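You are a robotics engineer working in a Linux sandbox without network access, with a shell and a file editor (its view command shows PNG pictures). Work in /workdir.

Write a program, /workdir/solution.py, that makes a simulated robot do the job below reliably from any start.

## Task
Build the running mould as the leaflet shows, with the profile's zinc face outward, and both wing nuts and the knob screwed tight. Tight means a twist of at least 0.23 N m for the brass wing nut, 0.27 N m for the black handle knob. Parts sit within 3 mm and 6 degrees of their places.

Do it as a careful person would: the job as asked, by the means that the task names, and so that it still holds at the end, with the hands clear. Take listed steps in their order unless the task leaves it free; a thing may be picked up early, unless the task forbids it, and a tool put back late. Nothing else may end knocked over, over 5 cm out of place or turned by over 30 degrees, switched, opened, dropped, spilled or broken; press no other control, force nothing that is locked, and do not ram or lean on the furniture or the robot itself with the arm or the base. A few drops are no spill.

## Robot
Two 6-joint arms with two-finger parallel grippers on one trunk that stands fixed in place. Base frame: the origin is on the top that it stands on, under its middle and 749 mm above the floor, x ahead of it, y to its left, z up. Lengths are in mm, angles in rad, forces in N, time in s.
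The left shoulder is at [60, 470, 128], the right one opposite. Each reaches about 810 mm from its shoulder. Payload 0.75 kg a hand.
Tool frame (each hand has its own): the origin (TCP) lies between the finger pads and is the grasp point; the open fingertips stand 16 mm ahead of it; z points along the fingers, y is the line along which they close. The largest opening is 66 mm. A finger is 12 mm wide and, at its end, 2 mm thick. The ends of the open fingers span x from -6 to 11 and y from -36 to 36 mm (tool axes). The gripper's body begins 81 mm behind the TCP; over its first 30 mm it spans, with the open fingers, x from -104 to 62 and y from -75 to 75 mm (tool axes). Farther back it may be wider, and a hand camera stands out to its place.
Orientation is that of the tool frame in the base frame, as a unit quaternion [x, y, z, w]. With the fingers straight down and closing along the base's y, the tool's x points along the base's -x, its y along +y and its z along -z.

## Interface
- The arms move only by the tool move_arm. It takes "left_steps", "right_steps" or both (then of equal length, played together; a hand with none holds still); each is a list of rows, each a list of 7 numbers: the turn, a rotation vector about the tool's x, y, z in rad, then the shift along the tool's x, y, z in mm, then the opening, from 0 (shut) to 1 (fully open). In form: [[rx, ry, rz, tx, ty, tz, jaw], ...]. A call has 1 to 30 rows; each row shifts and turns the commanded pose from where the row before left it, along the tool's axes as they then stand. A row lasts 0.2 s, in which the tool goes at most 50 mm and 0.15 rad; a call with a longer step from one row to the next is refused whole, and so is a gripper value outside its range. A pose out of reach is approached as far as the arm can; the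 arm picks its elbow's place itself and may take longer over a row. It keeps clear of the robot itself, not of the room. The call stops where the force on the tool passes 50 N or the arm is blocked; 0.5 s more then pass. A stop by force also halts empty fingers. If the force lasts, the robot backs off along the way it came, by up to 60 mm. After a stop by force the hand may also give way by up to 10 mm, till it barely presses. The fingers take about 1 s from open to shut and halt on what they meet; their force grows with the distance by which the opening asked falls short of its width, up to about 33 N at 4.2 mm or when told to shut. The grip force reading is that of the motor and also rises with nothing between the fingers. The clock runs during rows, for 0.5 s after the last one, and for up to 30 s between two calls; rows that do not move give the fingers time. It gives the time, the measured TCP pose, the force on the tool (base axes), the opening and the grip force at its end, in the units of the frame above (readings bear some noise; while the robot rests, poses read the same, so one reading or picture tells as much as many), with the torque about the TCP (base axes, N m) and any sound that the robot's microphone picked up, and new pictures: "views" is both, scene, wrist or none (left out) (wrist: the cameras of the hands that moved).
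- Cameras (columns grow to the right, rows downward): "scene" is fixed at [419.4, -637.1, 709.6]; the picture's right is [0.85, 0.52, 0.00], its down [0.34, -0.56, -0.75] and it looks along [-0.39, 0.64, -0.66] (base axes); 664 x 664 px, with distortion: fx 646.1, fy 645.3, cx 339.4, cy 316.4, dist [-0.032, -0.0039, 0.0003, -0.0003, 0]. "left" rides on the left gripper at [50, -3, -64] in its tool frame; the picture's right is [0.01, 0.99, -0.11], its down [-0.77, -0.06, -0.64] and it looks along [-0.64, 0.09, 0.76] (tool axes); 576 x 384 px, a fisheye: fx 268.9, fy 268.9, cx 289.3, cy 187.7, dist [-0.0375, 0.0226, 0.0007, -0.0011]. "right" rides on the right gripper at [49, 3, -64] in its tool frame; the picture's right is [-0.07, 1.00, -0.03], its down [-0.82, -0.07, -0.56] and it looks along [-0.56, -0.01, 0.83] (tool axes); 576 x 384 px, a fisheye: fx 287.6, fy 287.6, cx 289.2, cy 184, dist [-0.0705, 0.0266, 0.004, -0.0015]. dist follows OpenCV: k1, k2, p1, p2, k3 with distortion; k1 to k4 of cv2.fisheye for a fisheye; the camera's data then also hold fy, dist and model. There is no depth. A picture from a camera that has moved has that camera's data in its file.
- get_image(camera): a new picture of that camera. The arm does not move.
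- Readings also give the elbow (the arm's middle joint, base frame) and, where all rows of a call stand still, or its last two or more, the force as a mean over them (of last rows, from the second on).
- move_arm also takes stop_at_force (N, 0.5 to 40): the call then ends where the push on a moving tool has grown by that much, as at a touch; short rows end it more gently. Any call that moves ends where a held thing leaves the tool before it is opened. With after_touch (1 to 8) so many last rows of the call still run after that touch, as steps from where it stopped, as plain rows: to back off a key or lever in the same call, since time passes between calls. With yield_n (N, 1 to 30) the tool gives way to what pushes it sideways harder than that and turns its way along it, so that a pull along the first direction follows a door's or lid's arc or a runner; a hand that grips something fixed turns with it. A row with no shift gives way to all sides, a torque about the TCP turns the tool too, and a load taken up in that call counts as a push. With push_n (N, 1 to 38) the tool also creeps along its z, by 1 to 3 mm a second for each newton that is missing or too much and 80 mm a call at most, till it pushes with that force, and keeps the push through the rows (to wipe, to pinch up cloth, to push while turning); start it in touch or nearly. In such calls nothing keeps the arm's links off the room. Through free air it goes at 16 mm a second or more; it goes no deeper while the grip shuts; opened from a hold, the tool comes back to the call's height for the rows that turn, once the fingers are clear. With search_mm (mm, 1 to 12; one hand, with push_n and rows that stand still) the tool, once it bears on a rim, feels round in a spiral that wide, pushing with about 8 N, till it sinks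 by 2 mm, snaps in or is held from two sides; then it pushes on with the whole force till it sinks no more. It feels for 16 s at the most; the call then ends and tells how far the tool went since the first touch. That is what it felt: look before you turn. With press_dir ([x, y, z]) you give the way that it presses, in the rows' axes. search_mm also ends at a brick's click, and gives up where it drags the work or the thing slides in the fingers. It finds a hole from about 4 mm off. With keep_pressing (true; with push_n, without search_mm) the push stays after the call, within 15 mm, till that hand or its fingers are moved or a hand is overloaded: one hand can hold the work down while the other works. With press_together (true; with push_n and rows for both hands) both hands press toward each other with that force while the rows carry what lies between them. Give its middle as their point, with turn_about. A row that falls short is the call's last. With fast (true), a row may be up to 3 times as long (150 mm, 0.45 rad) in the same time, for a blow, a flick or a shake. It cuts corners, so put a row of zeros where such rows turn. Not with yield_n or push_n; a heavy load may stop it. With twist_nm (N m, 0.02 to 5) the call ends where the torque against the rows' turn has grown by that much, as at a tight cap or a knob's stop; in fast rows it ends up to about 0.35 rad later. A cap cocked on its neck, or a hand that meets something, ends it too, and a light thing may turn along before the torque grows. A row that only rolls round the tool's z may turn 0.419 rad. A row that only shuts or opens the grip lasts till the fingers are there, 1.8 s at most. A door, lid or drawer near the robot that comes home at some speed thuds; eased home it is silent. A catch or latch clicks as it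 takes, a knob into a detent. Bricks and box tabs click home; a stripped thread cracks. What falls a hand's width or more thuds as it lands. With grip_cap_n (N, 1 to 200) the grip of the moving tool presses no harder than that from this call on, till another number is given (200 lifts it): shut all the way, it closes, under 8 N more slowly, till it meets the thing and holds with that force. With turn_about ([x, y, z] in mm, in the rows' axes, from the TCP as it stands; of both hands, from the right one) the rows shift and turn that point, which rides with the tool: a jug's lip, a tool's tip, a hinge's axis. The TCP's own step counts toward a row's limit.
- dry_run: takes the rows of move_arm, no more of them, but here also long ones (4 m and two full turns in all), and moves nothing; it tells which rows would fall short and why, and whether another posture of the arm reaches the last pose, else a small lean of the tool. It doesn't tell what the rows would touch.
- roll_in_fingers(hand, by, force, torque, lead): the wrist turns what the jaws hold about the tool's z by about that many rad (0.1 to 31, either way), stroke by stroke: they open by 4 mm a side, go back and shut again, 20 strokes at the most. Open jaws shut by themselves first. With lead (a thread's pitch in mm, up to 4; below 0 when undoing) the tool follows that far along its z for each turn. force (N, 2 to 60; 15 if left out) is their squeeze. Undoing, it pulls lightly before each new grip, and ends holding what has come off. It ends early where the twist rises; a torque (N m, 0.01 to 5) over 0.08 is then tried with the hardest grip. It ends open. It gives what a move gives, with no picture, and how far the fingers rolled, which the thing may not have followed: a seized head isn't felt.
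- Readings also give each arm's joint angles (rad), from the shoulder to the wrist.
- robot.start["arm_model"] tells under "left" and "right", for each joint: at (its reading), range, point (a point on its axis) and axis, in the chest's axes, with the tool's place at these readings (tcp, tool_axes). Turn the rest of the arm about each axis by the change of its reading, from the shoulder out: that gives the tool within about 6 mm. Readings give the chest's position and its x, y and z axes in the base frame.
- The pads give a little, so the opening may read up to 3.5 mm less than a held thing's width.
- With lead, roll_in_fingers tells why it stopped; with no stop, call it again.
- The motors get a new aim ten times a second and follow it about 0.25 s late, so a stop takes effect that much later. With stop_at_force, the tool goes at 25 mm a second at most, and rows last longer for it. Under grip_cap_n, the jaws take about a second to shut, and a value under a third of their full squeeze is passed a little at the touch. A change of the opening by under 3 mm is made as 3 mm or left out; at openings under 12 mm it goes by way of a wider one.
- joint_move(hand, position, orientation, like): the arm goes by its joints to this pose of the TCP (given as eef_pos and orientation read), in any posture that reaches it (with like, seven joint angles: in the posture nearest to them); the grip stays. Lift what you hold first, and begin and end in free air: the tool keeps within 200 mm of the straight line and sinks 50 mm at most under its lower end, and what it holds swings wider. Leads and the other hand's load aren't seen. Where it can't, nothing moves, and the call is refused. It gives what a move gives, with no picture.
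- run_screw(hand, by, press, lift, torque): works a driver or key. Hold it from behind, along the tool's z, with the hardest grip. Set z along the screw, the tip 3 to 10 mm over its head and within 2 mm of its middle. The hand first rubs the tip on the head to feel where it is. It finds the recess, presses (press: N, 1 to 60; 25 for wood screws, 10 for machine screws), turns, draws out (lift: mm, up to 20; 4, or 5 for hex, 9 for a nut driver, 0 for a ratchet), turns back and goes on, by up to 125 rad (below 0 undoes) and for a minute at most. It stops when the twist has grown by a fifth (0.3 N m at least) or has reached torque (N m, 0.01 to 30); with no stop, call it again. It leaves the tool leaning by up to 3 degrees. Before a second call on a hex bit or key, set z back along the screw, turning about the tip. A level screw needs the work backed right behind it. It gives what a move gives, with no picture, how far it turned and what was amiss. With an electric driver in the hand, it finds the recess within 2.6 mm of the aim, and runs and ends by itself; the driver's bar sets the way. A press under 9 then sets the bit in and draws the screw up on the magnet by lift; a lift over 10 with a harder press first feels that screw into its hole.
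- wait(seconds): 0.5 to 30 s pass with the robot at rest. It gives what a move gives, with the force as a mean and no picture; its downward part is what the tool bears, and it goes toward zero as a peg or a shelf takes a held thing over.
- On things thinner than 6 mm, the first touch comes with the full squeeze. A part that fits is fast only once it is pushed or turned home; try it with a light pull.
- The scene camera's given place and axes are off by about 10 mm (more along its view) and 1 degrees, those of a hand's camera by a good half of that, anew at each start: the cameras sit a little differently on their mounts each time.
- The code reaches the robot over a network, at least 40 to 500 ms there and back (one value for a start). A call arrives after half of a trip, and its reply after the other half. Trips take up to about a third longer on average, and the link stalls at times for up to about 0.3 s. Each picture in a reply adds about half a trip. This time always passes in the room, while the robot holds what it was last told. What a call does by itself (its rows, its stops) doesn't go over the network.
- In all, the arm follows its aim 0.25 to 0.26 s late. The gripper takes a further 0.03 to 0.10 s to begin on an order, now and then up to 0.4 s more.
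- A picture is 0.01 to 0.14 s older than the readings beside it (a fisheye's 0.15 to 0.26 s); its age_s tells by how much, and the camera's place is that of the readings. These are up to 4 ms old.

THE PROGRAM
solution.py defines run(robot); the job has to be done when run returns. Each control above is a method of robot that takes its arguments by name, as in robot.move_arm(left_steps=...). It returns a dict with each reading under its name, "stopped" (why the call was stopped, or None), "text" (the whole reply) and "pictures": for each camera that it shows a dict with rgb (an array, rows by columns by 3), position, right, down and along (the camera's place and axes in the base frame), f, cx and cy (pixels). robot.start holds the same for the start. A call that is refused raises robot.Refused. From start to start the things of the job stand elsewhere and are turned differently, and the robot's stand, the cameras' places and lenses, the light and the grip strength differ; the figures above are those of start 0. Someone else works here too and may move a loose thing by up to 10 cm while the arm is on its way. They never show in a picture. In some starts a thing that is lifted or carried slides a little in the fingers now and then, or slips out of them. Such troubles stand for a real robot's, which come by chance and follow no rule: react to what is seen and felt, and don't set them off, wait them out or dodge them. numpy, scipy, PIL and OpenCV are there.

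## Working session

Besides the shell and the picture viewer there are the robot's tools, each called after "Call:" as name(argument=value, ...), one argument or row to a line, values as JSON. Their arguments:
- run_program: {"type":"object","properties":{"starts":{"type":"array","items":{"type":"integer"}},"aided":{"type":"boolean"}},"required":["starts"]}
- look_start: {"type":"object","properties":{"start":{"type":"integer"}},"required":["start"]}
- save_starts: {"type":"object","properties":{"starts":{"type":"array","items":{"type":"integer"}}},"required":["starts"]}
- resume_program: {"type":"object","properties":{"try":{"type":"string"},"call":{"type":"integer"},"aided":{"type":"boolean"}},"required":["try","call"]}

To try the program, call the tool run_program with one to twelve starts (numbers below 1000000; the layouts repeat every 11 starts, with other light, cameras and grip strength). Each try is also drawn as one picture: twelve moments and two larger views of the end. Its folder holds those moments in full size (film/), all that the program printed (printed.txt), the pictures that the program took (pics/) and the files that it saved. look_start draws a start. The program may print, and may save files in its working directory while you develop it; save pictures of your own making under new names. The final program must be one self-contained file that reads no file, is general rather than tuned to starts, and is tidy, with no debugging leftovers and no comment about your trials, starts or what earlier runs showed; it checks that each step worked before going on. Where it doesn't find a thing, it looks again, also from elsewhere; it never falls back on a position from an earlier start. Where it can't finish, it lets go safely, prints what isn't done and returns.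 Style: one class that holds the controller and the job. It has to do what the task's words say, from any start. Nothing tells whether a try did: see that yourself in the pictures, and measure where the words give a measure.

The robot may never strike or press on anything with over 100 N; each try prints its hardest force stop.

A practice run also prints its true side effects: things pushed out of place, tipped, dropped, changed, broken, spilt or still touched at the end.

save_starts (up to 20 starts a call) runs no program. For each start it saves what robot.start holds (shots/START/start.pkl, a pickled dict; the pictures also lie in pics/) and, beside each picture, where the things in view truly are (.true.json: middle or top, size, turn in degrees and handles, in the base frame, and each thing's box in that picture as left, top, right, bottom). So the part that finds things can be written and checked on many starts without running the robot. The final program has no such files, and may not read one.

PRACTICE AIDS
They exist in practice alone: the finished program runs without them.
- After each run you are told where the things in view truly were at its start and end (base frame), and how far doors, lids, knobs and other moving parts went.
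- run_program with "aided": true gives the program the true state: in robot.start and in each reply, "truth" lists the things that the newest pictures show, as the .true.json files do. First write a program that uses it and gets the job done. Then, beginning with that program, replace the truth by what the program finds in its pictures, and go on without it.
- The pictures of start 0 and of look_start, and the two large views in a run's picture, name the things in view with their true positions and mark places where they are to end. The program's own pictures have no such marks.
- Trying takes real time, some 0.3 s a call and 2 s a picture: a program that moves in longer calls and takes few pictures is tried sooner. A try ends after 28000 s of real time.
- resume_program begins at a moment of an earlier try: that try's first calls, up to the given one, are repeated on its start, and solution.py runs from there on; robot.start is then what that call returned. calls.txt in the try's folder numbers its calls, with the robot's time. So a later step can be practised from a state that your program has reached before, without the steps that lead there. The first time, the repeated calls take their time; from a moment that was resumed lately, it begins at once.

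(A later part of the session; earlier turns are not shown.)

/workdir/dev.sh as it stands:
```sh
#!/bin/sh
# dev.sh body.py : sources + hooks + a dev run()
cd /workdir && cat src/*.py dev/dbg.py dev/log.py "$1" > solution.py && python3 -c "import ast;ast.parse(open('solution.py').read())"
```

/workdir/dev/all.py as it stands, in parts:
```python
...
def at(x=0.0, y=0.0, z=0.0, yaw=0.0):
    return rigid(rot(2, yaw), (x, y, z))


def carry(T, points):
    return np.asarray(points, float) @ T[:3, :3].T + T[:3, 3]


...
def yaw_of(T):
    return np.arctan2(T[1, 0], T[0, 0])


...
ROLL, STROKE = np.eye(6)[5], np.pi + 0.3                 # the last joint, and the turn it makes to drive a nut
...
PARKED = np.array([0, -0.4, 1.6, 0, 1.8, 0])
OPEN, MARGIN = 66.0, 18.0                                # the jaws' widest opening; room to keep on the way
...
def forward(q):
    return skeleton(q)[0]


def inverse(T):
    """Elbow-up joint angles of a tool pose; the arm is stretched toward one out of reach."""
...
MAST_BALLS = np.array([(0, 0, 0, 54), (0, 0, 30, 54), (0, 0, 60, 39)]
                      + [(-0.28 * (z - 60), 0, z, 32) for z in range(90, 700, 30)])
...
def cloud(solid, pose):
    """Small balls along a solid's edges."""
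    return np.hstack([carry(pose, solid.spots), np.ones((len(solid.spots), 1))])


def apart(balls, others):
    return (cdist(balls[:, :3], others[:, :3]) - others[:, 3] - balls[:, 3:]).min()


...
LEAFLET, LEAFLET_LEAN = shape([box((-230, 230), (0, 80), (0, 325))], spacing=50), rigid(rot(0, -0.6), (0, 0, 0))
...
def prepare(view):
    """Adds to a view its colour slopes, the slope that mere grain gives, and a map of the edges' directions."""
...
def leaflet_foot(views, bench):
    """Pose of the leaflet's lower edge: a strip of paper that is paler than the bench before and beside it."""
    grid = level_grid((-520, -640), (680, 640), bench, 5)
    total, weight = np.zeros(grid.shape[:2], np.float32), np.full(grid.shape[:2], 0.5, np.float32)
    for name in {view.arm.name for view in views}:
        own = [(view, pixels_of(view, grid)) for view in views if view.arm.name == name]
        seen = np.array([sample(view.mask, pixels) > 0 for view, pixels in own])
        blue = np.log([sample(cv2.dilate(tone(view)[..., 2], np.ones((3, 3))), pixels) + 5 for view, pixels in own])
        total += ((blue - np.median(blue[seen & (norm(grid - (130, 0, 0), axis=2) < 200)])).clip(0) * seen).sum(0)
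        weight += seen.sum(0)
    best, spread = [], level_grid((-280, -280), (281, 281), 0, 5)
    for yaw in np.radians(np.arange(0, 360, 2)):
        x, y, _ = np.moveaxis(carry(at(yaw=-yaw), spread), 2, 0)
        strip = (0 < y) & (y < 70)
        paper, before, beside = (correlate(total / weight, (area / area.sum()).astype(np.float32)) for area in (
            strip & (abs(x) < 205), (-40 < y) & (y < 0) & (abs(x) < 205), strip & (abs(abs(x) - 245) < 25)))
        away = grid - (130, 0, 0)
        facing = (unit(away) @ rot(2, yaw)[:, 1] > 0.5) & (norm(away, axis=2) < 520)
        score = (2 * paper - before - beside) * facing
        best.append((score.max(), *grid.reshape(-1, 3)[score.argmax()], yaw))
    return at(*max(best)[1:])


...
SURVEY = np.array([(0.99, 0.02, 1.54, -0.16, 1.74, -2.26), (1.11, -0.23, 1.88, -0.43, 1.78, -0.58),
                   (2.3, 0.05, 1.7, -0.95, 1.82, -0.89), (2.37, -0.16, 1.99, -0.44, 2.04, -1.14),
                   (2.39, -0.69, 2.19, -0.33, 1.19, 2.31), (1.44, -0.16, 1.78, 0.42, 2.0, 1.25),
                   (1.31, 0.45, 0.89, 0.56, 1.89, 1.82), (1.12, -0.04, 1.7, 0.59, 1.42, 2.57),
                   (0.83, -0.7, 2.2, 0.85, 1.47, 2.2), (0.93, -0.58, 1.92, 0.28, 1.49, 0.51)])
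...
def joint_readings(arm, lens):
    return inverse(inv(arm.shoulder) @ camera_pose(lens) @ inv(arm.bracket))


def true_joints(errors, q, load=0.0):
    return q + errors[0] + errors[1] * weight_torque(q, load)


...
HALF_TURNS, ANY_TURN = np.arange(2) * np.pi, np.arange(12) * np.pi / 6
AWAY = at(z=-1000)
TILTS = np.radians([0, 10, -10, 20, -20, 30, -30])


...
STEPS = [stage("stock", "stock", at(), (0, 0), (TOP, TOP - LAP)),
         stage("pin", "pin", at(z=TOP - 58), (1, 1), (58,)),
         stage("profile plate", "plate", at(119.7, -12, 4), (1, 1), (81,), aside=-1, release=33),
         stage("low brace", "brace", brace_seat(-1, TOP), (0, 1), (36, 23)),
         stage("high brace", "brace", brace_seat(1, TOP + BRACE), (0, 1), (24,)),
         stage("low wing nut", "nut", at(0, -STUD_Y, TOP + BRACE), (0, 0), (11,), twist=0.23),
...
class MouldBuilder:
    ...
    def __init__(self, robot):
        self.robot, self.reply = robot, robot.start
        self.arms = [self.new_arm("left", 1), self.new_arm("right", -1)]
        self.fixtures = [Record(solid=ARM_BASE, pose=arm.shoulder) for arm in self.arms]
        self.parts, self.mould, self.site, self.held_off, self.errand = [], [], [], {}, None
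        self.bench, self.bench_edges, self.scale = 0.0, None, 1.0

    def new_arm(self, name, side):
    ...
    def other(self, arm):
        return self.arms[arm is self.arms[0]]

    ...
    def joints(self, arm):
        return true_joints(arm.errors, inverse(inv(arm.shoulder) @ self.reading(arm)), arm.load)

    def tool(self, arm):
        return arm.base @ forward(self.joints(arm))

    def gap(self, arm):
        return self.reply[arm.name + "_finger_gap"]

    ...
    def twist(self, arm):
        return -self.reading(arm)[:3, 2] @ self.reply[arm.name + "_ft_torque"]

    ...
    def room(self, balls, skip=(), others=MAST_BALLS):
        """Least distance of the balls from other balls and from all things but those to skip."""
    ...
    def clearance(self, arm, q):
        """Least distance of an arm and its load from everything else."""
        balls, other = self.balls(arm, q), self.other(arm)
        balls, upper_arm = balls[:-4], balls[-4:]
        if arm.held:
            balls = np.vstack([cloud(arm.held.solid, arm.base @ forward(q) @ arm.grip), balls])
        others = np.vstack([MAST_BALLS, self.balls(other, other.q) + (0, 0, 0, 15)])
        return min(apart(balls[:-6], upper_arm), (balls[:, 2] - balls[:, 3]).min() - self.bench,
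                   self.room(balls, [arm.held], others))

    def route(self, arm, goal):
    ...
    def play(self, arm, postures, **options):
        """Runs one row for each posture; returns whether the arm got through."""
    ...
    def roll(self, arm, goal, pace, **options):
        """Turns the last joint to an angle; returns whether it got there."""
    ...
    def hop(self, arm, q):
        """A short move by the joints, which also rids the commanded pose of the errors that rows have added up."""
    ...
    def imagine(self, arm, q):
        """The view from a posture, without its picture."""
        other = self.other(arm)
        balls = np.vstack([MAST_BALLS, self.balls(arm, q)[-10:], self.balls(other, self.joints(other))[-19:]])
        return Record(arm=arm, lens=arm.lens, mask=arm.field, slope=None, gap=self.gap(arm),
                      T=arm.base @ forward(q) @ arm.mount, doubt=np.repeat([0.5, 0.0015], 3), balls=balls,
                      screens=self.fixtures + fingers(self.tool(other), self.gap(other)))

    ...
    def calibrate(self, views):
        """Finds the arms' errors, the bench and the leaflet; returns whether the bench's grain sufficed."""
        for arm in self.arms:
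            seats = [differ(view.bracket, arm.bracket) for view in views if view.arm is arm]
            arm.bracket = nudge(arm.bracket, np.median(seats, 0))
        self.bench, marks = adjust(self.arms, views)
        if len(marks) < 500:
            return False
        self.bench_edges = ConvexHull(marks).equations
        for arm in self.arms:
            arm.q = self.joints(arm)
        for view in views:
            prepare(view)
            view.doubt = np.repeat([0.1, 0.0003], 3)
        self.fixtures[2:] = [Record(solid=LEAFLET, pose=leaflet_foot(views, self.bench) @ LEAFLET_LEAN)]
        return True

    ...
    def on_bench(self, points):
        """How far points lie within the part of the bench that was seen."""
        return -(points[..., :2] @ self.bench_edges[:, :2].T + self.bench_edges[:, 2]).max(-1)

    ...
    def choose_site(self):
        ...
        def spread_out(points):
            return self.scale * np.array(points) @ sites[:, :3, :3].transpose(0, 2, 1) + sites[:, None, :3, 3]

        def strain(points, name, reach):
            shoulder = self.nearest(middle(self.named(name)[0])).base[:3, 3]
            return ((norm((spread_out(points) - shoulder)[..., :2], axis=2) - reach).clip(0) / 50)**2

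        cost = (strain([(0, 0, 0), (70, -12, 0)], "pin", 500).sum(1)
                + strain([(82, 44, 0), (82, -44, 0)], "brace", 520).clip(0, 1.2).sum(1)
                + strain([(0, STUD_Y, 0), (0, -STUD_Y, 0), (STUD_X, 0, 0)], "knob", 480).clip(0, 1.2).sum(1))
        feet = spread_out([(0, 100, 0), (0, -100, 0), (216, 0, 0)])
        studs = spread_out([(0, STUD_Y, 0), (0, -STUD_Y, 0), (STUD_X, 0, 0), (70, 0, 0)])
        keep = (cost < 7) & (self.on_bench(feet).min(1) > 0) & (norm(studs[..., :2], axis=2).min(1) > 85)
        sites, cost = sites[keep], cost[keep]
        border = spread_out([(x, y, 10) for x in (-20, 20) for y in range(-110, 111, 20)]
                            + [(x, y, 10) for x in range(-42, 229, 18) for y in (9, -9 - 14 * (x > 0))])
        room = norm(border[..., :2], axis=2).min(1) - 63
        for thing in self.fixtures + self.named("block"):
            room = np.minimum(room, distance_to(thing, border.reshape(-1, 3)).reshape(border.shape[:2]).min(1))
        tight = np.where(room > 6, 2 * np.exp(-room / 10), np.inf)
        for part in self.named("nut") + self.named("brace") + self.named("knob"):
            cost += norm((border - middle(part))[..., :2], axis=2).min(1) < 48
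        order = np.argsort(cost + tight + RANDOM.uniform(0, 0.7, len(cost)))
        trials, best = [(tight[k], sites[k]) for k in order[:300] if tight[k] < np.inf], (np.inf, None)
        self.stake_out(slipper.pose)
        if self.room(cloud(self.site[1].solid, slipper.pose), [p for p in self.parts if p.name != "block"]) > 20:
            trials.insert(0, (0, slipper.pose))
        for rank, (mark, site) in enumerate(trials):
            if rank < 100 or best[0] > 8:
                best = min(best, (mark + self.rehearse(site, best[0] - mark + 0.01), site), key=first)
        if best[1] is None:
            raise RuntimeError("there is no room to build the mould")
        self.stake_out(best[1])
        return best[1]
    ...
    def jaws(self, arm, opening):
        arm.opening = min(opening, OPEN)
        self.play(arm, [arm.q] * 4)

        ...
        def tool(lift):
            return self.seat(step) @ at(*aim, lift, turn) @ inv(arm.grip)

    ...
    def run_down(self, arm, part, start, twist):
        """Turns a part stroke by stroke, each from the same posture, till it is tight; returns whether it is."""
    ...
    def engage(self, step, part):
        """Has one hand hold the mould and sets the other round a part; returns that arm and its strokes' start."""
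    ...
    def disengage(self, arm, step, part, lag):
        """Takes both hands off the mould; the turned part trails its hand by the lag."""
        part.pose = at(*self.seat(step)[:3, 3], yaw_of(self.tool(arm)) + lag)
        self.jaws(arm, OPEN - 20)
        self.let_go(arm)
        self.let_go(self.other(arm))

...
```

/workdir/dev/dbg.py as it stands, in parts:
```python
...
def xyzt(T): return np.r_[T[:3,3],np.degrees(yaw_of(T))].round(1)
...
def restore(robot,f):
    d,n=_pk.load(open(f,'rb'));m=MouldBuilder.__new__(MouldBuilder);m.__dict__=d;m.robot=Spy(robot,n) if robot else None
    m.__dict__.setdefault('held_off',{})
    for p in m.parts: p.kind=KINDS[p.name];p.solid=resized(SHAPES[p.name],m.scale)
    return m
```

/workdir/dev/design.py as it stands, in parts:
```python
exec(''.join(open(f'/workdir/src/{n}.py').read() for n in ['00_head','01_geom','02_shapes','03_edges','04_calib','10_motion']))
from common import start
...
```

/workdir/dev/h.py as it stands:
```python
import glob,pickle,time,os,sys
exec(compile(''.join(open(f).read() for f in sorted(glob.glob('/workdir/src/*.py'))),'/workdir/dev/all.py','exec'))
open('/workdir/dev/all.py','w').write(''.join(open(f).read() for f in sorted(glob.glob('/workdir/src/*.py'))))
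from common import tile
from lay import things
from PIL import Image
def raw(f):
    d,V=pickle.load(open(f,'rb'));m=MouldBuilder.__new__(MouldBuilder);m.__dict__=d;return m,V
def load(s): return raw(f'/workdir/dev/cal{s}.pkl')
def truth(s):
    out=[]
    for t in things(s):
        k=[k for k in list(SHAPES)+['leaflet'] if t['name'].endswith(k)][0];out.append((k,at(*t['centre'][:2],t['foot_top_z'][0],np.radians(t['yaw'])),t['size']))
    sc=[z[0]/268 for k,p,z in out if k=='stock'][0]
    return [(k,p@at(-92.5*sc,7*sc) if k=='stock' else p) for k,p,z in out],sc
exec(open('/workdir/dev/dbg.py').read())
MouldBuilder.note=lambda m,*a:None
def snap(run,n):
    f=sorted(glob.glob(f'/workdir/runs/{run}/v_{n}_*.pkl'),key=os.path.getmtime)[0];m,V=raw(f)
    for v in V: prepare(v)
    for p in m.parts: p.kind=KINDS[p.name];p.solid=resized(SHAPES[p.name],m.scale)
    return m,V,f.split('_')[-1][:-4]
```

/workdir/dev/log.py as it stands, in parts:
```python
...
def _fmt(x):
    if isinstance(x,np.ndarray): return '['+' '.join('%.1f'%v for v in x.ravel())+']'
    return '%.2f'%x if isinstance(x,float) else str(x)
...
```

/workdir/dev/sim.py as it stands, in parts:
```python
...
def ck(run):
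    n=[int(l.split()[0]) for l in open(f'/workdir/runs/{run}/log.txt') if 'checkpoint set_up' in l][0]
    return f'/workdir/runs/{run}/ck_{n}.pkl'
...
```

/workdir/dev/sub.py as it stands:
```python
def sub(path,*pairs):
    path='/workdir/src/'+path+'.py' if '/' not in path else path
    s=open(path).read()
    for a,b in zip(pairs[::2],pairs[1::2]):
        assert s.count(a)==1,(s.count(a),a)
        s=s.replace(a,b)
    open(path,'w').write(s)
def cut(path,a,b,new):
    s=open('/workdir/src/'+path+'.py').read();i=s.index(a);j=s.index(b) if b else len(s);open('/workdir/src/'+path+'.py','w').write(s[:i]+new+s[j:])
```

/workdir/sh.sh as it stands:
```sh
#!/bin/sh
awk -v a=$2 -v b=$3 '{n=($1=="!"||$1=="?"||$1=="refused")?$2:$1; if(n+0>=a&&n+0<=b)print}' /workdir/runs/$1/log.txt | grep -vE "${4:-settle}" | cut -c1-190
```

View /workdir/dev/b.png

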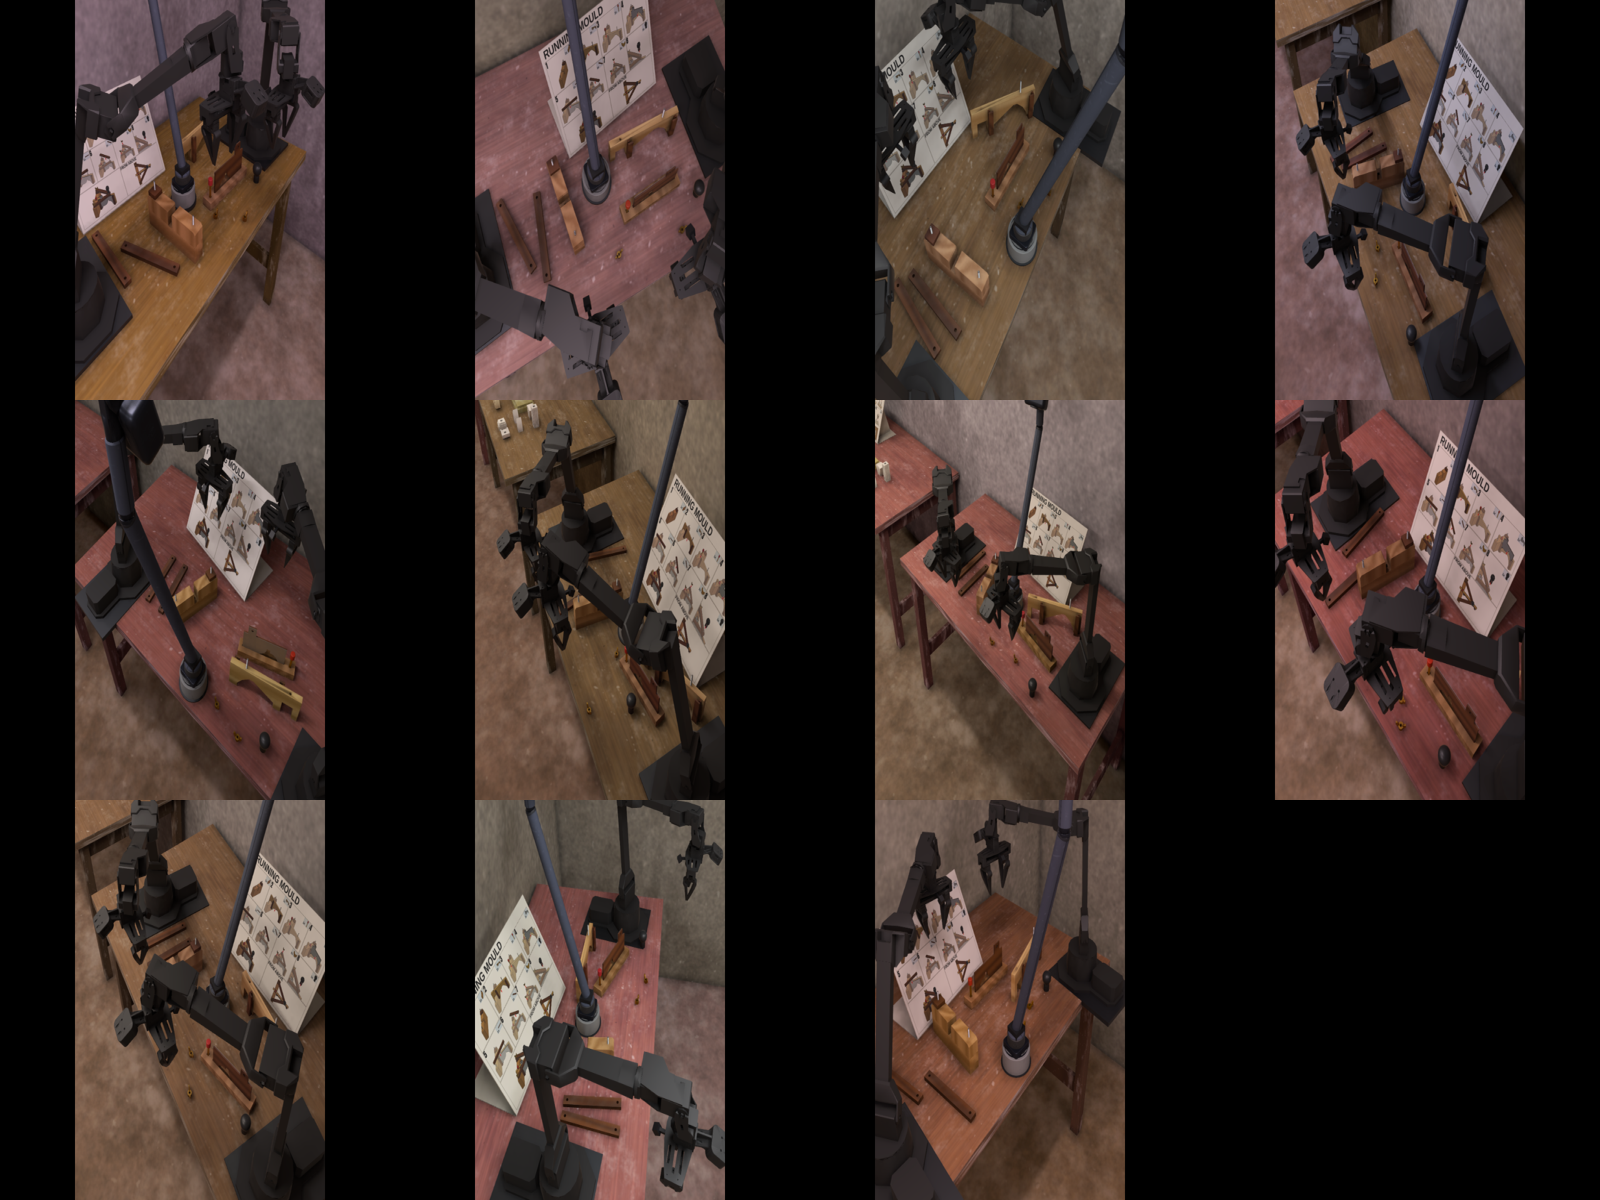

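View /workdir/dev/a.png

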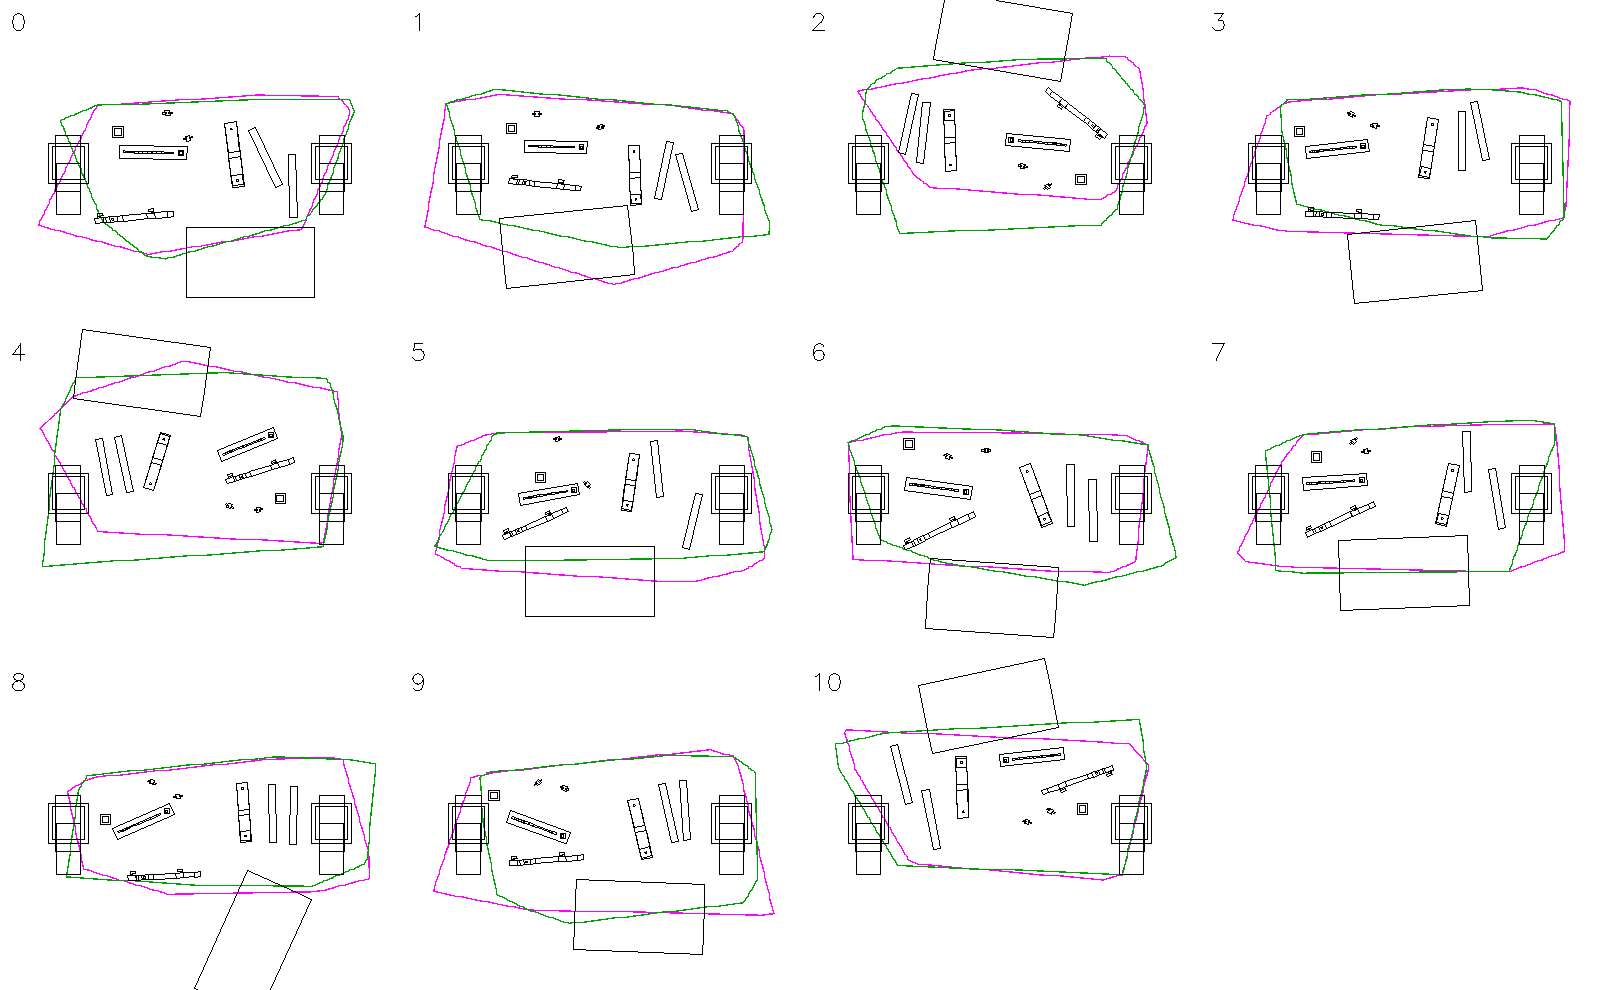

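```bash
cd /workdir/dev && cat > e1.py <<'EOF'
from sub import *
sub('10_motion',
'''        self.bench, self.bench_edges, self.scale = 0.0, None, 1.0
''','''        self.bench, self.bench_edges, self.walls, self.scale = 0.0, None, WALLS, 1.0
''',
'''        balls, other = self.balls(arm, q), self.other(arm)
        balls, upper_arm = balls[:-4], balls[-4:]
        if arm.held:
            balls = np.vstack([cloud(arm.held.solid, arm.base @ forward(q) @ arm.grip), balls])
        others = np.vstack([MAST_BALLS, self.balls(other, other.q) + (0, 0, 0, 15)])
        return min(apart(balls[:-6], upper_arm), (balls[:, 2] - balls[:, 3]).min() - self.bench,
                   self.room(balls, [arm.held], others))
''','''        balls, other = self.balls(arm, q), self.other(arm)
        balls, upper_arm = balls[:-4], balls[-4:]
        if arm.held:
            balls = np.vstack([cloud(arm.held.solid, arm.base @ forward(q) @ arm.grip), balls])
        others = np.vstack([MAST_BALLS, self.balls(other, other.q) + (0, 0, 0, 15)])
        within = np.hstack([balls[:, :3] - (*self.walls[0], self.bench), self.walls[1] - balls[:, :2]]) - balls[:, 3:]
        return min(apart(balls[:-6], upper_arm), within.min(), self.room(balls, [arm.held], others))
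''')
sub('05_job','''AWAY = at(z=-1000)
''','''AWAY = at(z=-1000)
WALLS = np.array([(-320, -655), (510, 655)])    # the corners of the space over the bench to which the arms keep
''')
sub('11_sight','''        self.fixtures[2:] = [Record(solid=LEAFLET, pose=leaflet_foot(views, self.bench) @ LEAFLET_LEAN)]
''','''        foot = leaflet_foot(views, self.bench)
        self.fixtures[2:] = [Record(solid=LEAFLET, pose=foot @ LEAFLET_LEAN)]
        self.walls = WALLS + (200, 0) * np.sign(WALLS) * (WALLS * foot[0, 3] < 0)
''',
'''"""Finds the arms' errors, the bench and the leaflet; returns whether the bench's grain sufficed."""''',
'''"""Finds the arms' errors, the bench, and the leaflet at its wall; returns whether the grain sufficed."""''')
sub('03_edges','''    for yaw in np.radians(np.arange(0, 360, 2)):
        x, y, _''','''    for yaw in np.radians(np.r_[64:117:2, 244:297:2]):
        x, y, _''')
sub('12_plan','''        feet = spread_out([(0, 100, 0), (0, -100, 0), (216, 0, 0)])
''','',
'''        keep = (cost < 7) & (self.on_bench(feet).min(1) > 0) & (norm(studs[..., :2], axis=2).min(1) > 85)
''','''        keep = (cost < 7) & (self.on_bench(studs).min(1) > 0) & (norm(studs[..., :2], axis=2).min(1) > 85)
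''',
'''        room = norm(border[..., :2], axis=2).min(1) - 63
''','''        room = np.minimum(norm(border[..., :2], axis=2) - 63, self.on_bench(border)).min(1)
''',
'''        if self.room(cloud(self.site[1].solid, slipper.pose), [p for p in self.parts if p.name != "block"]) > 20:
''','''        stock = cloud(self.site[1].solid, slipper.pose)
        if min(self.room(stock, [part for part in self.parts if part.name != "block"]), *self.on_bench(stock)) > 20:
''')
EOF
python3 e1.py
sed -i "s/    m.__dict__.setdefault('held_off',{})/    m.__dict__.setdefault('held_off',{})\n    if len(m.fixtures)>2: m.__dict__.setdefault('walls',WALLS+(200,0)*np.sign(WALLS)*(WALLS*m.fixtures[2].pose[0,3]<0))/" dbg.py
ls ../runs/038_start63/pics | head -30; cat ../runs/038_start63/pics/$(ls ../runs/038_start63/pics | grep json | sed -n 8p) | head -c 900
```

```text
000_left.json
000_left.png
000_right.json
000_right.png
000_scene.json
000_scene.png
013_left.json
013_left.png
018_left.json
018_left.png
023_left.json
023_left.png
028_left.json
028_left.png
034_left.json
034_left.png
039_left.json
039_left.png
044_left.json
044_left.png
049_left.json
049_left.png
054_left.json
054_left.png
059_left.json
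059_left.png
067_right.json
067_right.png
072_right.json
072_right.png
{"position": [-119.5, 302.3, 308.7], "right": [0.0246, 0.8237, -0.5664], "down": [0.9007, 0.2276, 0.3701], "along": [0.4338, -0.5192, -0.7363], "f": 268.3, "cx": 304.0, "cy": 180.5, "fy": 268.3, "dist": [-0.0263, 0.0232, 0.0009, -0.0006], "model": "fisheye", "age_s": 0.214}
```

```bash
cd /workdir/dev && python3 - <<'EOF'
from sub import *
sub('11_sight','''WALLS + (200, 0) * np.sign(WALLS) * (WALLS * foot[0, 3] < 0)''','''WALLS + ([(0, 0), (200, 0)] if foot[0, 3] < 0 else [(-200, 0), (0, 0)])''')
EOF
cat > leaf2.py <<'EOF'
from sim import *
import json
def survey_views(run,m):
    n=int(ck(run).split('_')[-1][:-4]);V=[]
    for f in sorted(glob.glob(f'/workdir/runs/{run}/pics/*.json')):
        k,name=os.path.basename(f)[:-5].split('_')
        if 0<int(k)<=min(n,125):
            L=json.load(open(f));L['rgb']=np.array(Image.open(f[:-5]+'.png').convert('RGB'));a=m.arms[name=='right'];a.lens=L
            v=m.imagine(a,true_joints(a.errors,joint_readings(a,L),0));prepare(v);V.append(v)
    return V
if __name__=='__main__':
  for run in sys.argv[1:]:
    run=os.path.basename(run);m=restore(None,ck(run));old=m.fixtures[2].pose;m.fixtures=m.fixtures[:2]
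    V=survey_views(run,m);print(run,len(V),xyzt(old),xyzt(leaflet_foot(V,m.bench)),flush=True)
  m.walls=WALLS;m.parts=[]
  for a in m.arms: print([round(m.clearance(a,q)) for q in SURVEY*a.mirror],round(m.clearance(a,PARKED*a.mirror)))
EOF
python3 leaf2.py ../runs/038_start63 ../runs/037_start52 ../runs/038_start57
```

```text
038_start63 15 [-320.   -75.    -3.6  156. ] [-185.    20.    -3.6  102. ]
037_start52 16 [-185.    15.    -3.5  102. ] [-185.    15.    -3.5  102. ]
038_start57 15 [ 390.    10.    -1.6 -100. ] [385.  -15.   -1.6 -98. ]
[60, 60, 55, 60, 39, 60, 60, 60, 29, 46] 60
[60, 60, 56, 60, 38, 60, 60, 60, 28, 45] 60
```

```bash
cd /workdir; for r in runs/038_start* runs/037_start4[4-8]; do echo $r; grep -h " tight " $r/log.txt | grep -v MISHAP | sed -E 's/\] \[.*//' | cut -c1-230; done
```

```text
runs/038_start55
  1468 tight 15.80 0.12 [0.0 0.0 3.5 4.5 4.2
  1703 tight 15.80 0.14 [0.0 0.0 2.8 4.2 4.2
  1919 tight 36.80 0.13 [0.0 0.0 -1.1 2.9 3.7 3.2 3.8 3.5 3.4 3.7 3.8 4.3 4.2 3.9 4.0 4.6 4.4 4.6 4.4 4.4 4.5 4.4 5.1 5.2
runs/038_start56
  1101 tight 14.40 0.18 [0.0 0.0 2.6 3.8 4.0 3.9 4.5 4.4
  1318 tight 14.40 0.14 [0.0 0.0 2.8 3.3 3.5 3.3 3.5 4.4 4.6
  1575 tight 34.00 0.12 [0.0 0.0 -0.7 1.4 2.6 2.7 2.6 2.8 2.8 3.0 3.2 3.4 3.2 3.3 3.3 3.2 3.8 3.5 3.5 4.0 3.6 3.5 4.1 3.7 4.0 4.3 3.9 3.9 4.2 4.4 4.5 4.2 4.7 4.6 4.8 4.6 4.9 4.6 4.7 5.3 4.9
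runs/038_start57
  927 tight 15.40 0.16 [0.0 0.0 2.2 4.0 4.2 4.0 4.7 4.8
  1124 tight 15.40 0.17 [0.0 0.0 1.9 4.0 3.9 3.9 4.1 4.9 4.6
  1308 tight 35.40 0.14 [0.0 0.0 -1.3 2.8 2.1 2.2 3.3 3.1 3.2 3.6 3.3 3.1 3.6 3.4 3.3 3.6 3.5 3.9 3.7 3.3 3.8 3.4 4.0 4.0 4.1 3.9 4.6 4.7 4.3 4.2 4.4 4.5 4.8 5.0 4.8 4.8 4.8 5.2 5.3
runs/038_start58
  912 tight 16.50 0.15 [0.0 0.0 0.8 3.7 3.8 3.7 3.8 4.0 4.9 4.6
  1114 tight 14.50 0.14 [0.0 0.0 3.4 4.7 4.2
  1305 tight 34.30 0.13 [0.0 0.0 -0.7 2.6 3.1 2.9 2.7 2.6 3.0 3.1 3.1 3.0 3.1 3.4 3.1 3.0 3.3 3.4 3.3 3.9 3.3 3.8 3.9 3.9 4.0 4.1 3.8 4.3 4.4 4.1 4.4 4.7 4.4 4.3 4.4 4.5 5.2 4.7 4.8
runs/038_start59
  850 tight 14.40 0.11 [0.0 0.0 3.9 3.7 4.2 4.2
  1069 tight 14.10 0.14 [0.0 0.0 1.6 3.6 4.3 4.8
  1258 tight 33.00 0.14 [0.0 0.0 -1.1 0.8 3.0 3.3 3.2 3.9 3.8 4.4 4.5 5.1 4.1 4.5 3.1 2.6 2.8 3.6 4.2 4.0 5.0 5.1
runs/038_start60
  925 tight 13.90 0.12 [0.0 0.0 2.4 3.6 3.9 3.9 4.1 4.6
  1312 tight 13.90 0.12 [0.0 0.0 2.9 3.5 3.6 3.9 4.5 4.6
  1533 tight 32.90 0.16 [0.0 0.0 -1.5 2.4 2.2 1.9 2.2 2.6 2.3 2.8 2.8 2.8 2.6 2.9 3.0 2.9 3.0 3.2 3.1 3.3 3.1 3.4 3.5 3.5 3.6 3.9 3.8 3.5 4.1 4.1 4.1 4.1 3.8 4.0 4.2 4.3 4.2 4.4 4.5 4.6 4.3 4.4 4.7 5.2 5.0
runs/038_start61
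  1394 tight 16.10 0.11 [0.0 0.0 3.8 3.7 4.4 4.3
  1595 tight 16.10 0.11 [0.0 0.0 3.1 3.2 3.4 3.4 3.9 4.1 4.5 5.2
  1790 tight 36.70 0.12 [0.0 0.0 -0.8 2.1 2.4 2.4 3.0 2.7 2.4 2.8 2.8 2.8 3.3 2.9 3.4 3.2 3.4 3.5 3.5 3.5 3.8 3.8 4.0 4.3 4.4 4.3 4.6 4.0 4.3 4.6 4.7 4.7 4.8 5.1 5.3
runs/038_start62
  1254 tight 15.10 0.14 [0.0 0.0 3.1 3.9 3.9 3.7 4.7 4.8
  1421 tight 15.10 0.12 [0.0 0.0 2.8 4.5 4.4
  1673 tight 15.10 0.13 [0.0 0.0 3.0 4.0 4.1 4.3 4.4
  1860 tight 15.10 0.09 [0.0 0.0 3.2 4.3 4.3
  2122 tight 0.00 0.14 [0.0 0.0 -1.0 1.3 2.2 2.7 2.7 2.6 2.8 2.6 2.6 3.0 2.8 3.2 3.1 3.2 3.4 3.6 3.4 3.6 3.3 3.6 3.3 3.3 3.5 4.3 3.8 4.0 4.0 3.9 4.3 4.1 4.1 4.7 4.3 4.6 3.9 4.1 1.7 2.2 2.8 2.9 2.8 1.2 2.4 2.3 3.0 0.9 1.5 1.0 2.2 2
  2289 tight 0.00 0.17 [0.0 0.0 -1.4 1.2 0.8 1.1 1.5 1.2 2.1 3.2 1.3 1.5 2.3 2.6 -0.1 0.3 0.6 2.0 2.0 -0.0 0.7 -0.3 -0.1 0.1 0.4 -0.5 0.9 -0.8 -0.9 -0.4 -0.7 -0.6 -0.5 -0.4 -0.7 -0.9 -0.0 -0.3 -0.8 -0.3 0.1 -0.4 -0.7 -0.3 -0.7 -0.
runs/038_start63
  1132 tight 14.70 0.11 [0.0 0.0 3.0 4.6 4.3
  1365 tight 14.60 0.15 [0.0 0.0 2.4 3.7 3.6 3.4 3.9 4.1 4.4 4.8
  1558 tight 14.60 0.14 [0.0 0.0 3.3 3.6 4.0 4.3 4.7
  1770 tight 34.00 0.12 [0.0 0.0 -1.4 3.2 3.1 2.9 3.1 3.1 3.2 3.4 3.2 3.6 3.4 3.9 3.8 3.7 3.8 3.9 3.8 3.6 4.1 4.0 4.3 3.9 4.4 4.4 4.4 4.5 4.8 4.6 4.9 5.0
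runs/038_start64
  852 tight 15.00 0.10 [0.0 0.0 2.9 4.1 4.2 3.9 4.6 5.1
  1065 tight 15.00 0.15 [0.0 0.0 -0.1 3.8 3.3 3.9 4.1 4.4 4.7
  1259 tight 34.80 0.18 [0.0 0.0 -1.7 0.5 2.6 2.8 3.1 2.8 2.9 3.3 2.9 3.5 3.0 3.6 3.3 3.5 3.6 3.6 4.2 3.9 2.4 4.3 4.1 3.8 4.2 4.1 4.8 4.7 4.6 3.7 4.6 4.4 4.6 5.0 5.0
runs/038_start65
  865 tight 15.20 0.16 [0.0 0.0 2.5 3.7 4.4 3.9 4.3 4.7
  1066 tight 15.20 0.14 [0.0 0.0 2.8 4.2 4.2
  1244 tight 14.90 0.12 [0.0 0.0 3.6 4.3 4.8
  1414 tight 35.00 0.16 [0.0 0.0 -1.1 2.4 2.8 2.8 3.1 3.1 3.8 3.8 4.5 4.8 5.3 5.5
runs/037_start44
  1009 tight 15.80 0.14 [0.0 0.0 3.9 3.9 4.3 4.3
  1195 tight 15.70 0.10 [0.0 0.0 1.6 2.3 2.2 1.9 2.7 3.7 6.0 5.6
  1392 tight 37.20 0.13 [0.0 0.0 -1.5 0.9 2.4 2.4 2.5 2.3 2.8 2.6 2.8 2.7 3.5 3.3 3.0 3.2 3.5 3.5 3.5 3.7 4.2 3.8 4.0 3.7 3.9 4.1 4.2 4.3 4.6 4.4 4.5 4.6 4.7 4.9 4.6 4.7 5.0 5.0
runs/037_start45
  951 tight 14.60 0.14 [0.0 0.0 3.4 3.2 3.5 3.5 4.0 3.8 4.3 4.0 5.3 4.7
  1159 tight 14.60 0.14 [0.0 0.0 2.7 4.0 4.4 4.1 4.1 5.2 5.2
  1356 tight 34.00 0.13 [0.0 0.0 -1.1 0.7 3.2 3.3 3.0 3.4 3.4 3.5 3.4 3.1 3.2 3.3 3.4 3.8 4.1 3.5 3.7 3.7 4.0 4.1 3.9 4.2 4.3 4.5 4.4 4.3 4.4 4.3 4.6 4.8 5.1 4.9
runs/037_start46
  883 tight 15.00 0.13 [0.0 0.0 3.1 3.8 4.2 5.0
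  1060 tight 15.00 0.16 [0.0 0.0 0.8 2.7 2.8 4.0 4.5 5.0
  1250 tight 35.70 0.16 [0.0 0.0 -2.2 0.3 2.7 2.8 2.7 2.6 3.1 2.9 2.8 3.3 2.7 3.3 3.5 3.5 3.6 3.4 3.8 3.7 3.5 4.2 4.0 3.7 3.9 3.9 4.8 4.0 4.4 4.4 4.5 5.0 4.6 4.8 4.8 4.8 4.9 4.7 5.4 5.2
runs/037_start47
  1021 tight 14.70 0.15 [0.0 0.0 0.7 4.1 3.8 4.2 4.4
  1188 tight 14.70 0.13 [0.0 0.0 3.5 3.8 4.6 4.4
  1378 tight 18.00 0.14 [0.0 0.0 3.0 3.4 3.2 2.3 3.9 3.8 4.4 4.6
  1552 tight 34.20 0.16 [0.0 0.0 -1.5 0.5 2.6 2.7 3.1 3.3 3.3 4.1 4.3 4.2 4.8 5.0 5.6
runs/037_start48
  839 tight 14.40 0.15 [0.0 0.0 3.2 3.8 3.3 3.6 4.0 4.2 4.8
  1037 tight 14.40 0.13 [0.0 0.0 2.5 3.5 3.8 3.8 4.5 4.4
  1233 tight 33.10 0.14 [0.0 0.0 -1.3 2.1 2.9 2.8 3.1 3.3 3.0 3.1 2.9 3.0 3.5 3.0 3.3 3.2 3.2 3.9 3.6 3.2 4.1 3.4 3.9 4.2 4.2 4.1 4.2 4.3 4.1 4.2 4.4 4.6 4.7 5.0 4.8 5.0 5.0
```

```bash
cd /workdir && grep -h "checkpoint" runs/038_start62/log.txt | tail -12; grep -h "checkpoint" runs/038_start58/log.txt | tail -4; ./sh.sh 038_start62 1985 2125 "settle|follow|lower" | cut -c1-170; cat dev/r2.py
```

```text
  2441 == checkpoint before screw t 3275.20 cpu 152
  2441 == checkpoint mishap t 3275.20 cpu 152
  2487 == checkpoint before screw t 3374.60 cpu 155
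  2487 == checkpoint mishap t 3374.60 cpu 155
  2532 == checkpoint before screw t 3465.80 cpu 159
  2532 == checkpoint mishap t 3465.80 cpu 159
  2573 == checkpoint before screw t 3544.30 cpu 162
  2573 == checkpoint mishap t 3544.30 cpu 162
  2618 == checkpoint before screw t 3640.70 cpu 166
  2618 == checkpoint mishap t 3640.70 cpu 166
  2661 == checkpoint before screw t 3726.00 cpu 170
  2661 == checkpoint mishap t 3726.00 cpu 170
  1125 == checkpoint high wing nut t 1828.90 cpu 123
  1170 == checkpoint inserted knob t 1896.60 cpu 126
  1177 == checkpoint before screw t 1907.10 cpu 127
  1316 == checkpoint knob t 2196.40 cpu 130
  1987 stroke [0.3 0.7 -4.1] 33.30 0.17 [0.8 10.5 0.8] [249.8 49.8 96.6] 2462.60
  1991 stroke [0.2 0.4 -2.6] 35.00 0.11 [1.1 10.5 -0.5] [249.8 49.8 96.6] 2475.10
  1995 stroke [-0.5 0.4 -1.6] 35.00 0.14 [0.8 -1.2 -0.6] [249.8 49.8 96.6] 2487.60
  1999 stroke [-1.1 0.1 -3.2] 35.00 0.12 [0.1 5.5 -0.7] [249.7 49.6 96.6] 2500.10
  2003 stroke [-0.4 0.1 -0.9] 35.30 0.16 [0.8 6.2 -0.7] [249.7 49.7 96.6] 2512.60
  2007 stroke [-0.1 -0.4 -0.4] 35.60 0.13 [0.9 4.0 0.0] [249.7 49.6 96.6] 2525.10
  2011 stroke [-0.4 -0.3 0.2] 35.60 0.11 [0.9 6.4 0.7] [249.9 49.2 96.7] 2537.80
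  2015 stroke [0.6 -0.7 1.1] 35.80 0.26 [1.3 2.3 0.2] [249.9 48.9 96.4] 2552.30
   ! 2019 move_arm stopped in row 7 (right hand): the torque grew by the amount asked; the commanded pose is now the measured one
   ! 2077 move_arm stopped in row 1 (right hand): the held thing left the tool; the commanded pose is now the measured one
  2122 tight 0.00 0.14 [0.0 0.0 -1.0 1.3 2.2 2.7 2.7 2.6 2.8 2.6 2.6 3.0 2.8 3.2 3.1 3.2 3.4 3.6 3.4 3.6 3.3 3.6 3.3 3.3 3.5 4.3 3.8 4.0 4.0 3.9 4.3 4.1 4.1 4.7 4.3 4.6 3
def run(robot):
    m=restore(robot,'/workdir/runs/031_start42/ck_629.pkl')
    try:
        step=STEPS[5];nut=m.errand.part
        for k in range(4):
            m.square_up(nut);m.screw(step,nut);m.note('AFTER',float(m.skew(nut)),xyzt(nut.pose),[t['yaw'] for t in m.robot.truth if 'nut' in t['name']])
            if k<3: m.ease(step,nut);m.look(m.arms[0]);m.note('EASED',xyzt(nut.pose),[t['yaw'] for t in m.robot.truth if 'nut' in t['name']])
    except Exception:
        import traceback;t=traceback.format_exc();print(t.splitlines()[-1]);open('err.txt','w').write(t)
```

```bash
cd /workdir && cat > dev/r3.py <<'EOF'
def run(robot):
    m=restore(robot,'/workdir/runs/038_start58/ck_1177.pkl')
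    try:
        step=STEPS[7];knob=m.errand.part
        def tr(arm,pic=False):
            if pic: m.robot.get_image(camera=arm.name)
            t=[t for t in m.robot.truth if 'knob' in t['name']]
            if not t: return 'none'
            t=t[0];return 'yaw %.1f hand %.1f in tool %s gap %.1f tw %.2f F %s'%(t['yaw'],np.degrees(yaw_of(m.tool(arm))),_fmt(carry(inv(m.tool(arm)),t['centre'])),m.gap(arm),m.twist(arm),_fmt(np.array(m.reply[arm.name+'_ft_force'])@m.tool(arm)[:3,:3]))
        def probe(arm,n,d,lim,about=None):
            m.jaws(arm,0);m.note('shut',tr(arm,True))
            for k in range(n):
                if about is None: m.roll(arm,arm.q[5]+d,0.1)
                else: m.play(arm,[inverse(forward(arm.q)@at(about)@at(yaw=d)@at(-about))])
                m.note('p',tr(arm,k%8==7))
                if abs(m.twist(arm))>lim: break
            m.note('end',tr(arm,True))
            m.jaws(arm,OPEN-10);m.note('open',tr(arm,True))
        def tighten(arm,end,idle,twist):
            m.note('idle',float(idle));m.note(m.robot.truth);probe(arm,40,.04,.62);return True
        m.tighten=tighten
        arm,start=m.engage(step,knob)
        m.run_down(arm,knob,start,step.twist)
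        def back(to):
            m.roll(arm,to,.39)
            for k in range(2):
                arm.q=arm.q+0.5*(start-m.joints(arm))*(1-ROLL);m.hop(arm,arm.q)
        back(start[5]);m.note('RETIGHTEN');probe(arm,14,.012,.62)
        back(start[5]+3);m.note('LOOSEN');probe(arm,24,-.08,1)
        back(start[5]);m.note('CENTRED')
        m.hop(arm,inverse(forward(arm.q)@at(-4.5)))
        probe(arm,60,.04,.75,4.5)
        m.disengage(arm,step,knob,0)
    except Exception:
        import traceback;t=traceback.format_exc();print(t.splitlines()[-1]);open('err.txt','w').write(t)
EOF
./dev.sh dev/r3.py
```

```text
(no output)
```

Call:
resume_program(
  try="038_start58",
  call=1177,
  aided=true,
)

```text
start 58: the program ran to its end; ended at 1926 s after 7 calls; force stops 0; side effects: horse slipper hangs over the edge; picture: runs/039_start58/film.png
truly, at the start (base frame, mm): slotted beech slipper middle [112.0, -106.0, 56.0], turned 81.0 degrees; notched pine stock middle [-120.0, 204.0, 57.0], turned 87.0 degrees; zinc profile plate middle [109.0, 236.0, 53.0], turned -84.0 degrees; red-headed locking pin middle [120.0, 129.0, 38.0], turned -104.0 degrees; dark wooden brace middle [136.0, -224.0, 3.0], turned -180.0 degrees; dark wooden brace middle [173.0, -287.0, 3.0], turned -169.0 degrees; brass wing nut middle [193.0, 87.0, 7.0], turned 86.0 degrees; brass wing nut middle [234.0, 170.0, 7.0], turned 65.0 degrees; black handle knob middle [173.0, 357.0, 25.0], turned 136.0 degrees; slotted wooden block middle [110.0, 222.0, 9.0], turned 96.0 degrees
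truly, at the end (base frame, mm): slotted beech slipper middle [303.0, -18.0, 56.0], turned 179.0 degrees; notched pine stock middle [212.0, -11.0, 57.0], turned 180.0 degrees; zinc profile plate middle [185.0, -6.0, 53.0], turned 180.0 degrees; red-headed locking pin middle [303.0, -18.0, 60.0], turned -75.0 degrees; dark wooden brace middle [221.0, -61.0, 99.0], turned -28.0 degrees; dark wooden brace middle [222.0, 25.0, 87.0], turned 27.0 degrees; brass wing nut middle [301.0, -105.0, 114.0], turned -20.0 degrees; brass wing nut middle [304.0, 68.0, 102.0], turned 68.0 degrees; black handle knob middle [140.0, -18.0, 138.0], turned -14.0 degrees; slotted wooden block middle [112.0, 223.0, 9.0], turned 95.0 degrees
AttributeError: Can't get local object 'run.<locals>.tighten'
```

```bash
cd /workdir && sed -i 's/        m.tighten=tighten/        MouldBuilder.tighten=lambda s,*a:tighten(*a)/' dev/r3.py && ./dev.sh dev/r3.py
```

```text
(no output)
```

Call:
resume_program(
  try="038_start58",
  call=1177,
  aided=true,
)

```text
start 58: the program ran to its end; ended at 2294 s after 250 calls; force stops 0; side effects: horse slipper hangs over the edge; picture: runs/040_start58/film.png
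truly, at the start (base frame, mm): slotted beech slipper middle [112.0, -106.0, 56.0], turned 81.0 degrees; notched pine stock middle [-120.0, 204.0, 57.0], turned 87.0 degrees; zinc profile plate middle [109.0, 236.0, 53.0], turned -84.0 degrees; red-headed locking pin middle [120.0, 129.0, 38.0], turned -104.0 degrees; dark wooden brace middle [136.0, -224.0, 3.0], turned -180.0 degrees; dark wooden brace middle [173.0, -287.0, 3.0], turned -169.0 degrees; brass wing nut middle [193.0, 87.0, 7.0], turned 86.0 degrees; brass wing nut middle [234.0, 170.0, 7.0], turned 65.0 degrees; black handle knob middle [173.0, 357.0, 25.0], turned 136.0 degrees; slotted wooden block middle [110.0, 222.0, 9.0], turned 96.0 degrees
truly, at the end (base frame, mm): slotted beech slipper middle [301.0, -20.0, 56.0], turned 178.0 degrees; notched pine stock middle [210.0, -11.0, 57.0], turned 178.0 degrees; zinc profile plate middle [183.0, -5.0, 53.0], turned 178.0 degrees; red-headed locking pin middle [300.0, -20.0, 60.0], turned -76.0 degrees; dark wooden brace middle [219.0, -61.0, 99.0], turned -29.0 degrees; dark wooden brace middle [221.0, 25.0, 87.0], turned 26.0 degrees; brass wing nut middle [304.0, 66.0, 102.0], turned 68.0 degrees; black handle knob middle [138.0, -15.0, 131.0], turned 125.0 degrees; slotted wooden block middle [112.0, 223.0, 9.0], turned 95.0 degrees; leaflet middle [-272.0, -41.0, 133.0], turned 97.0 degrees
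```

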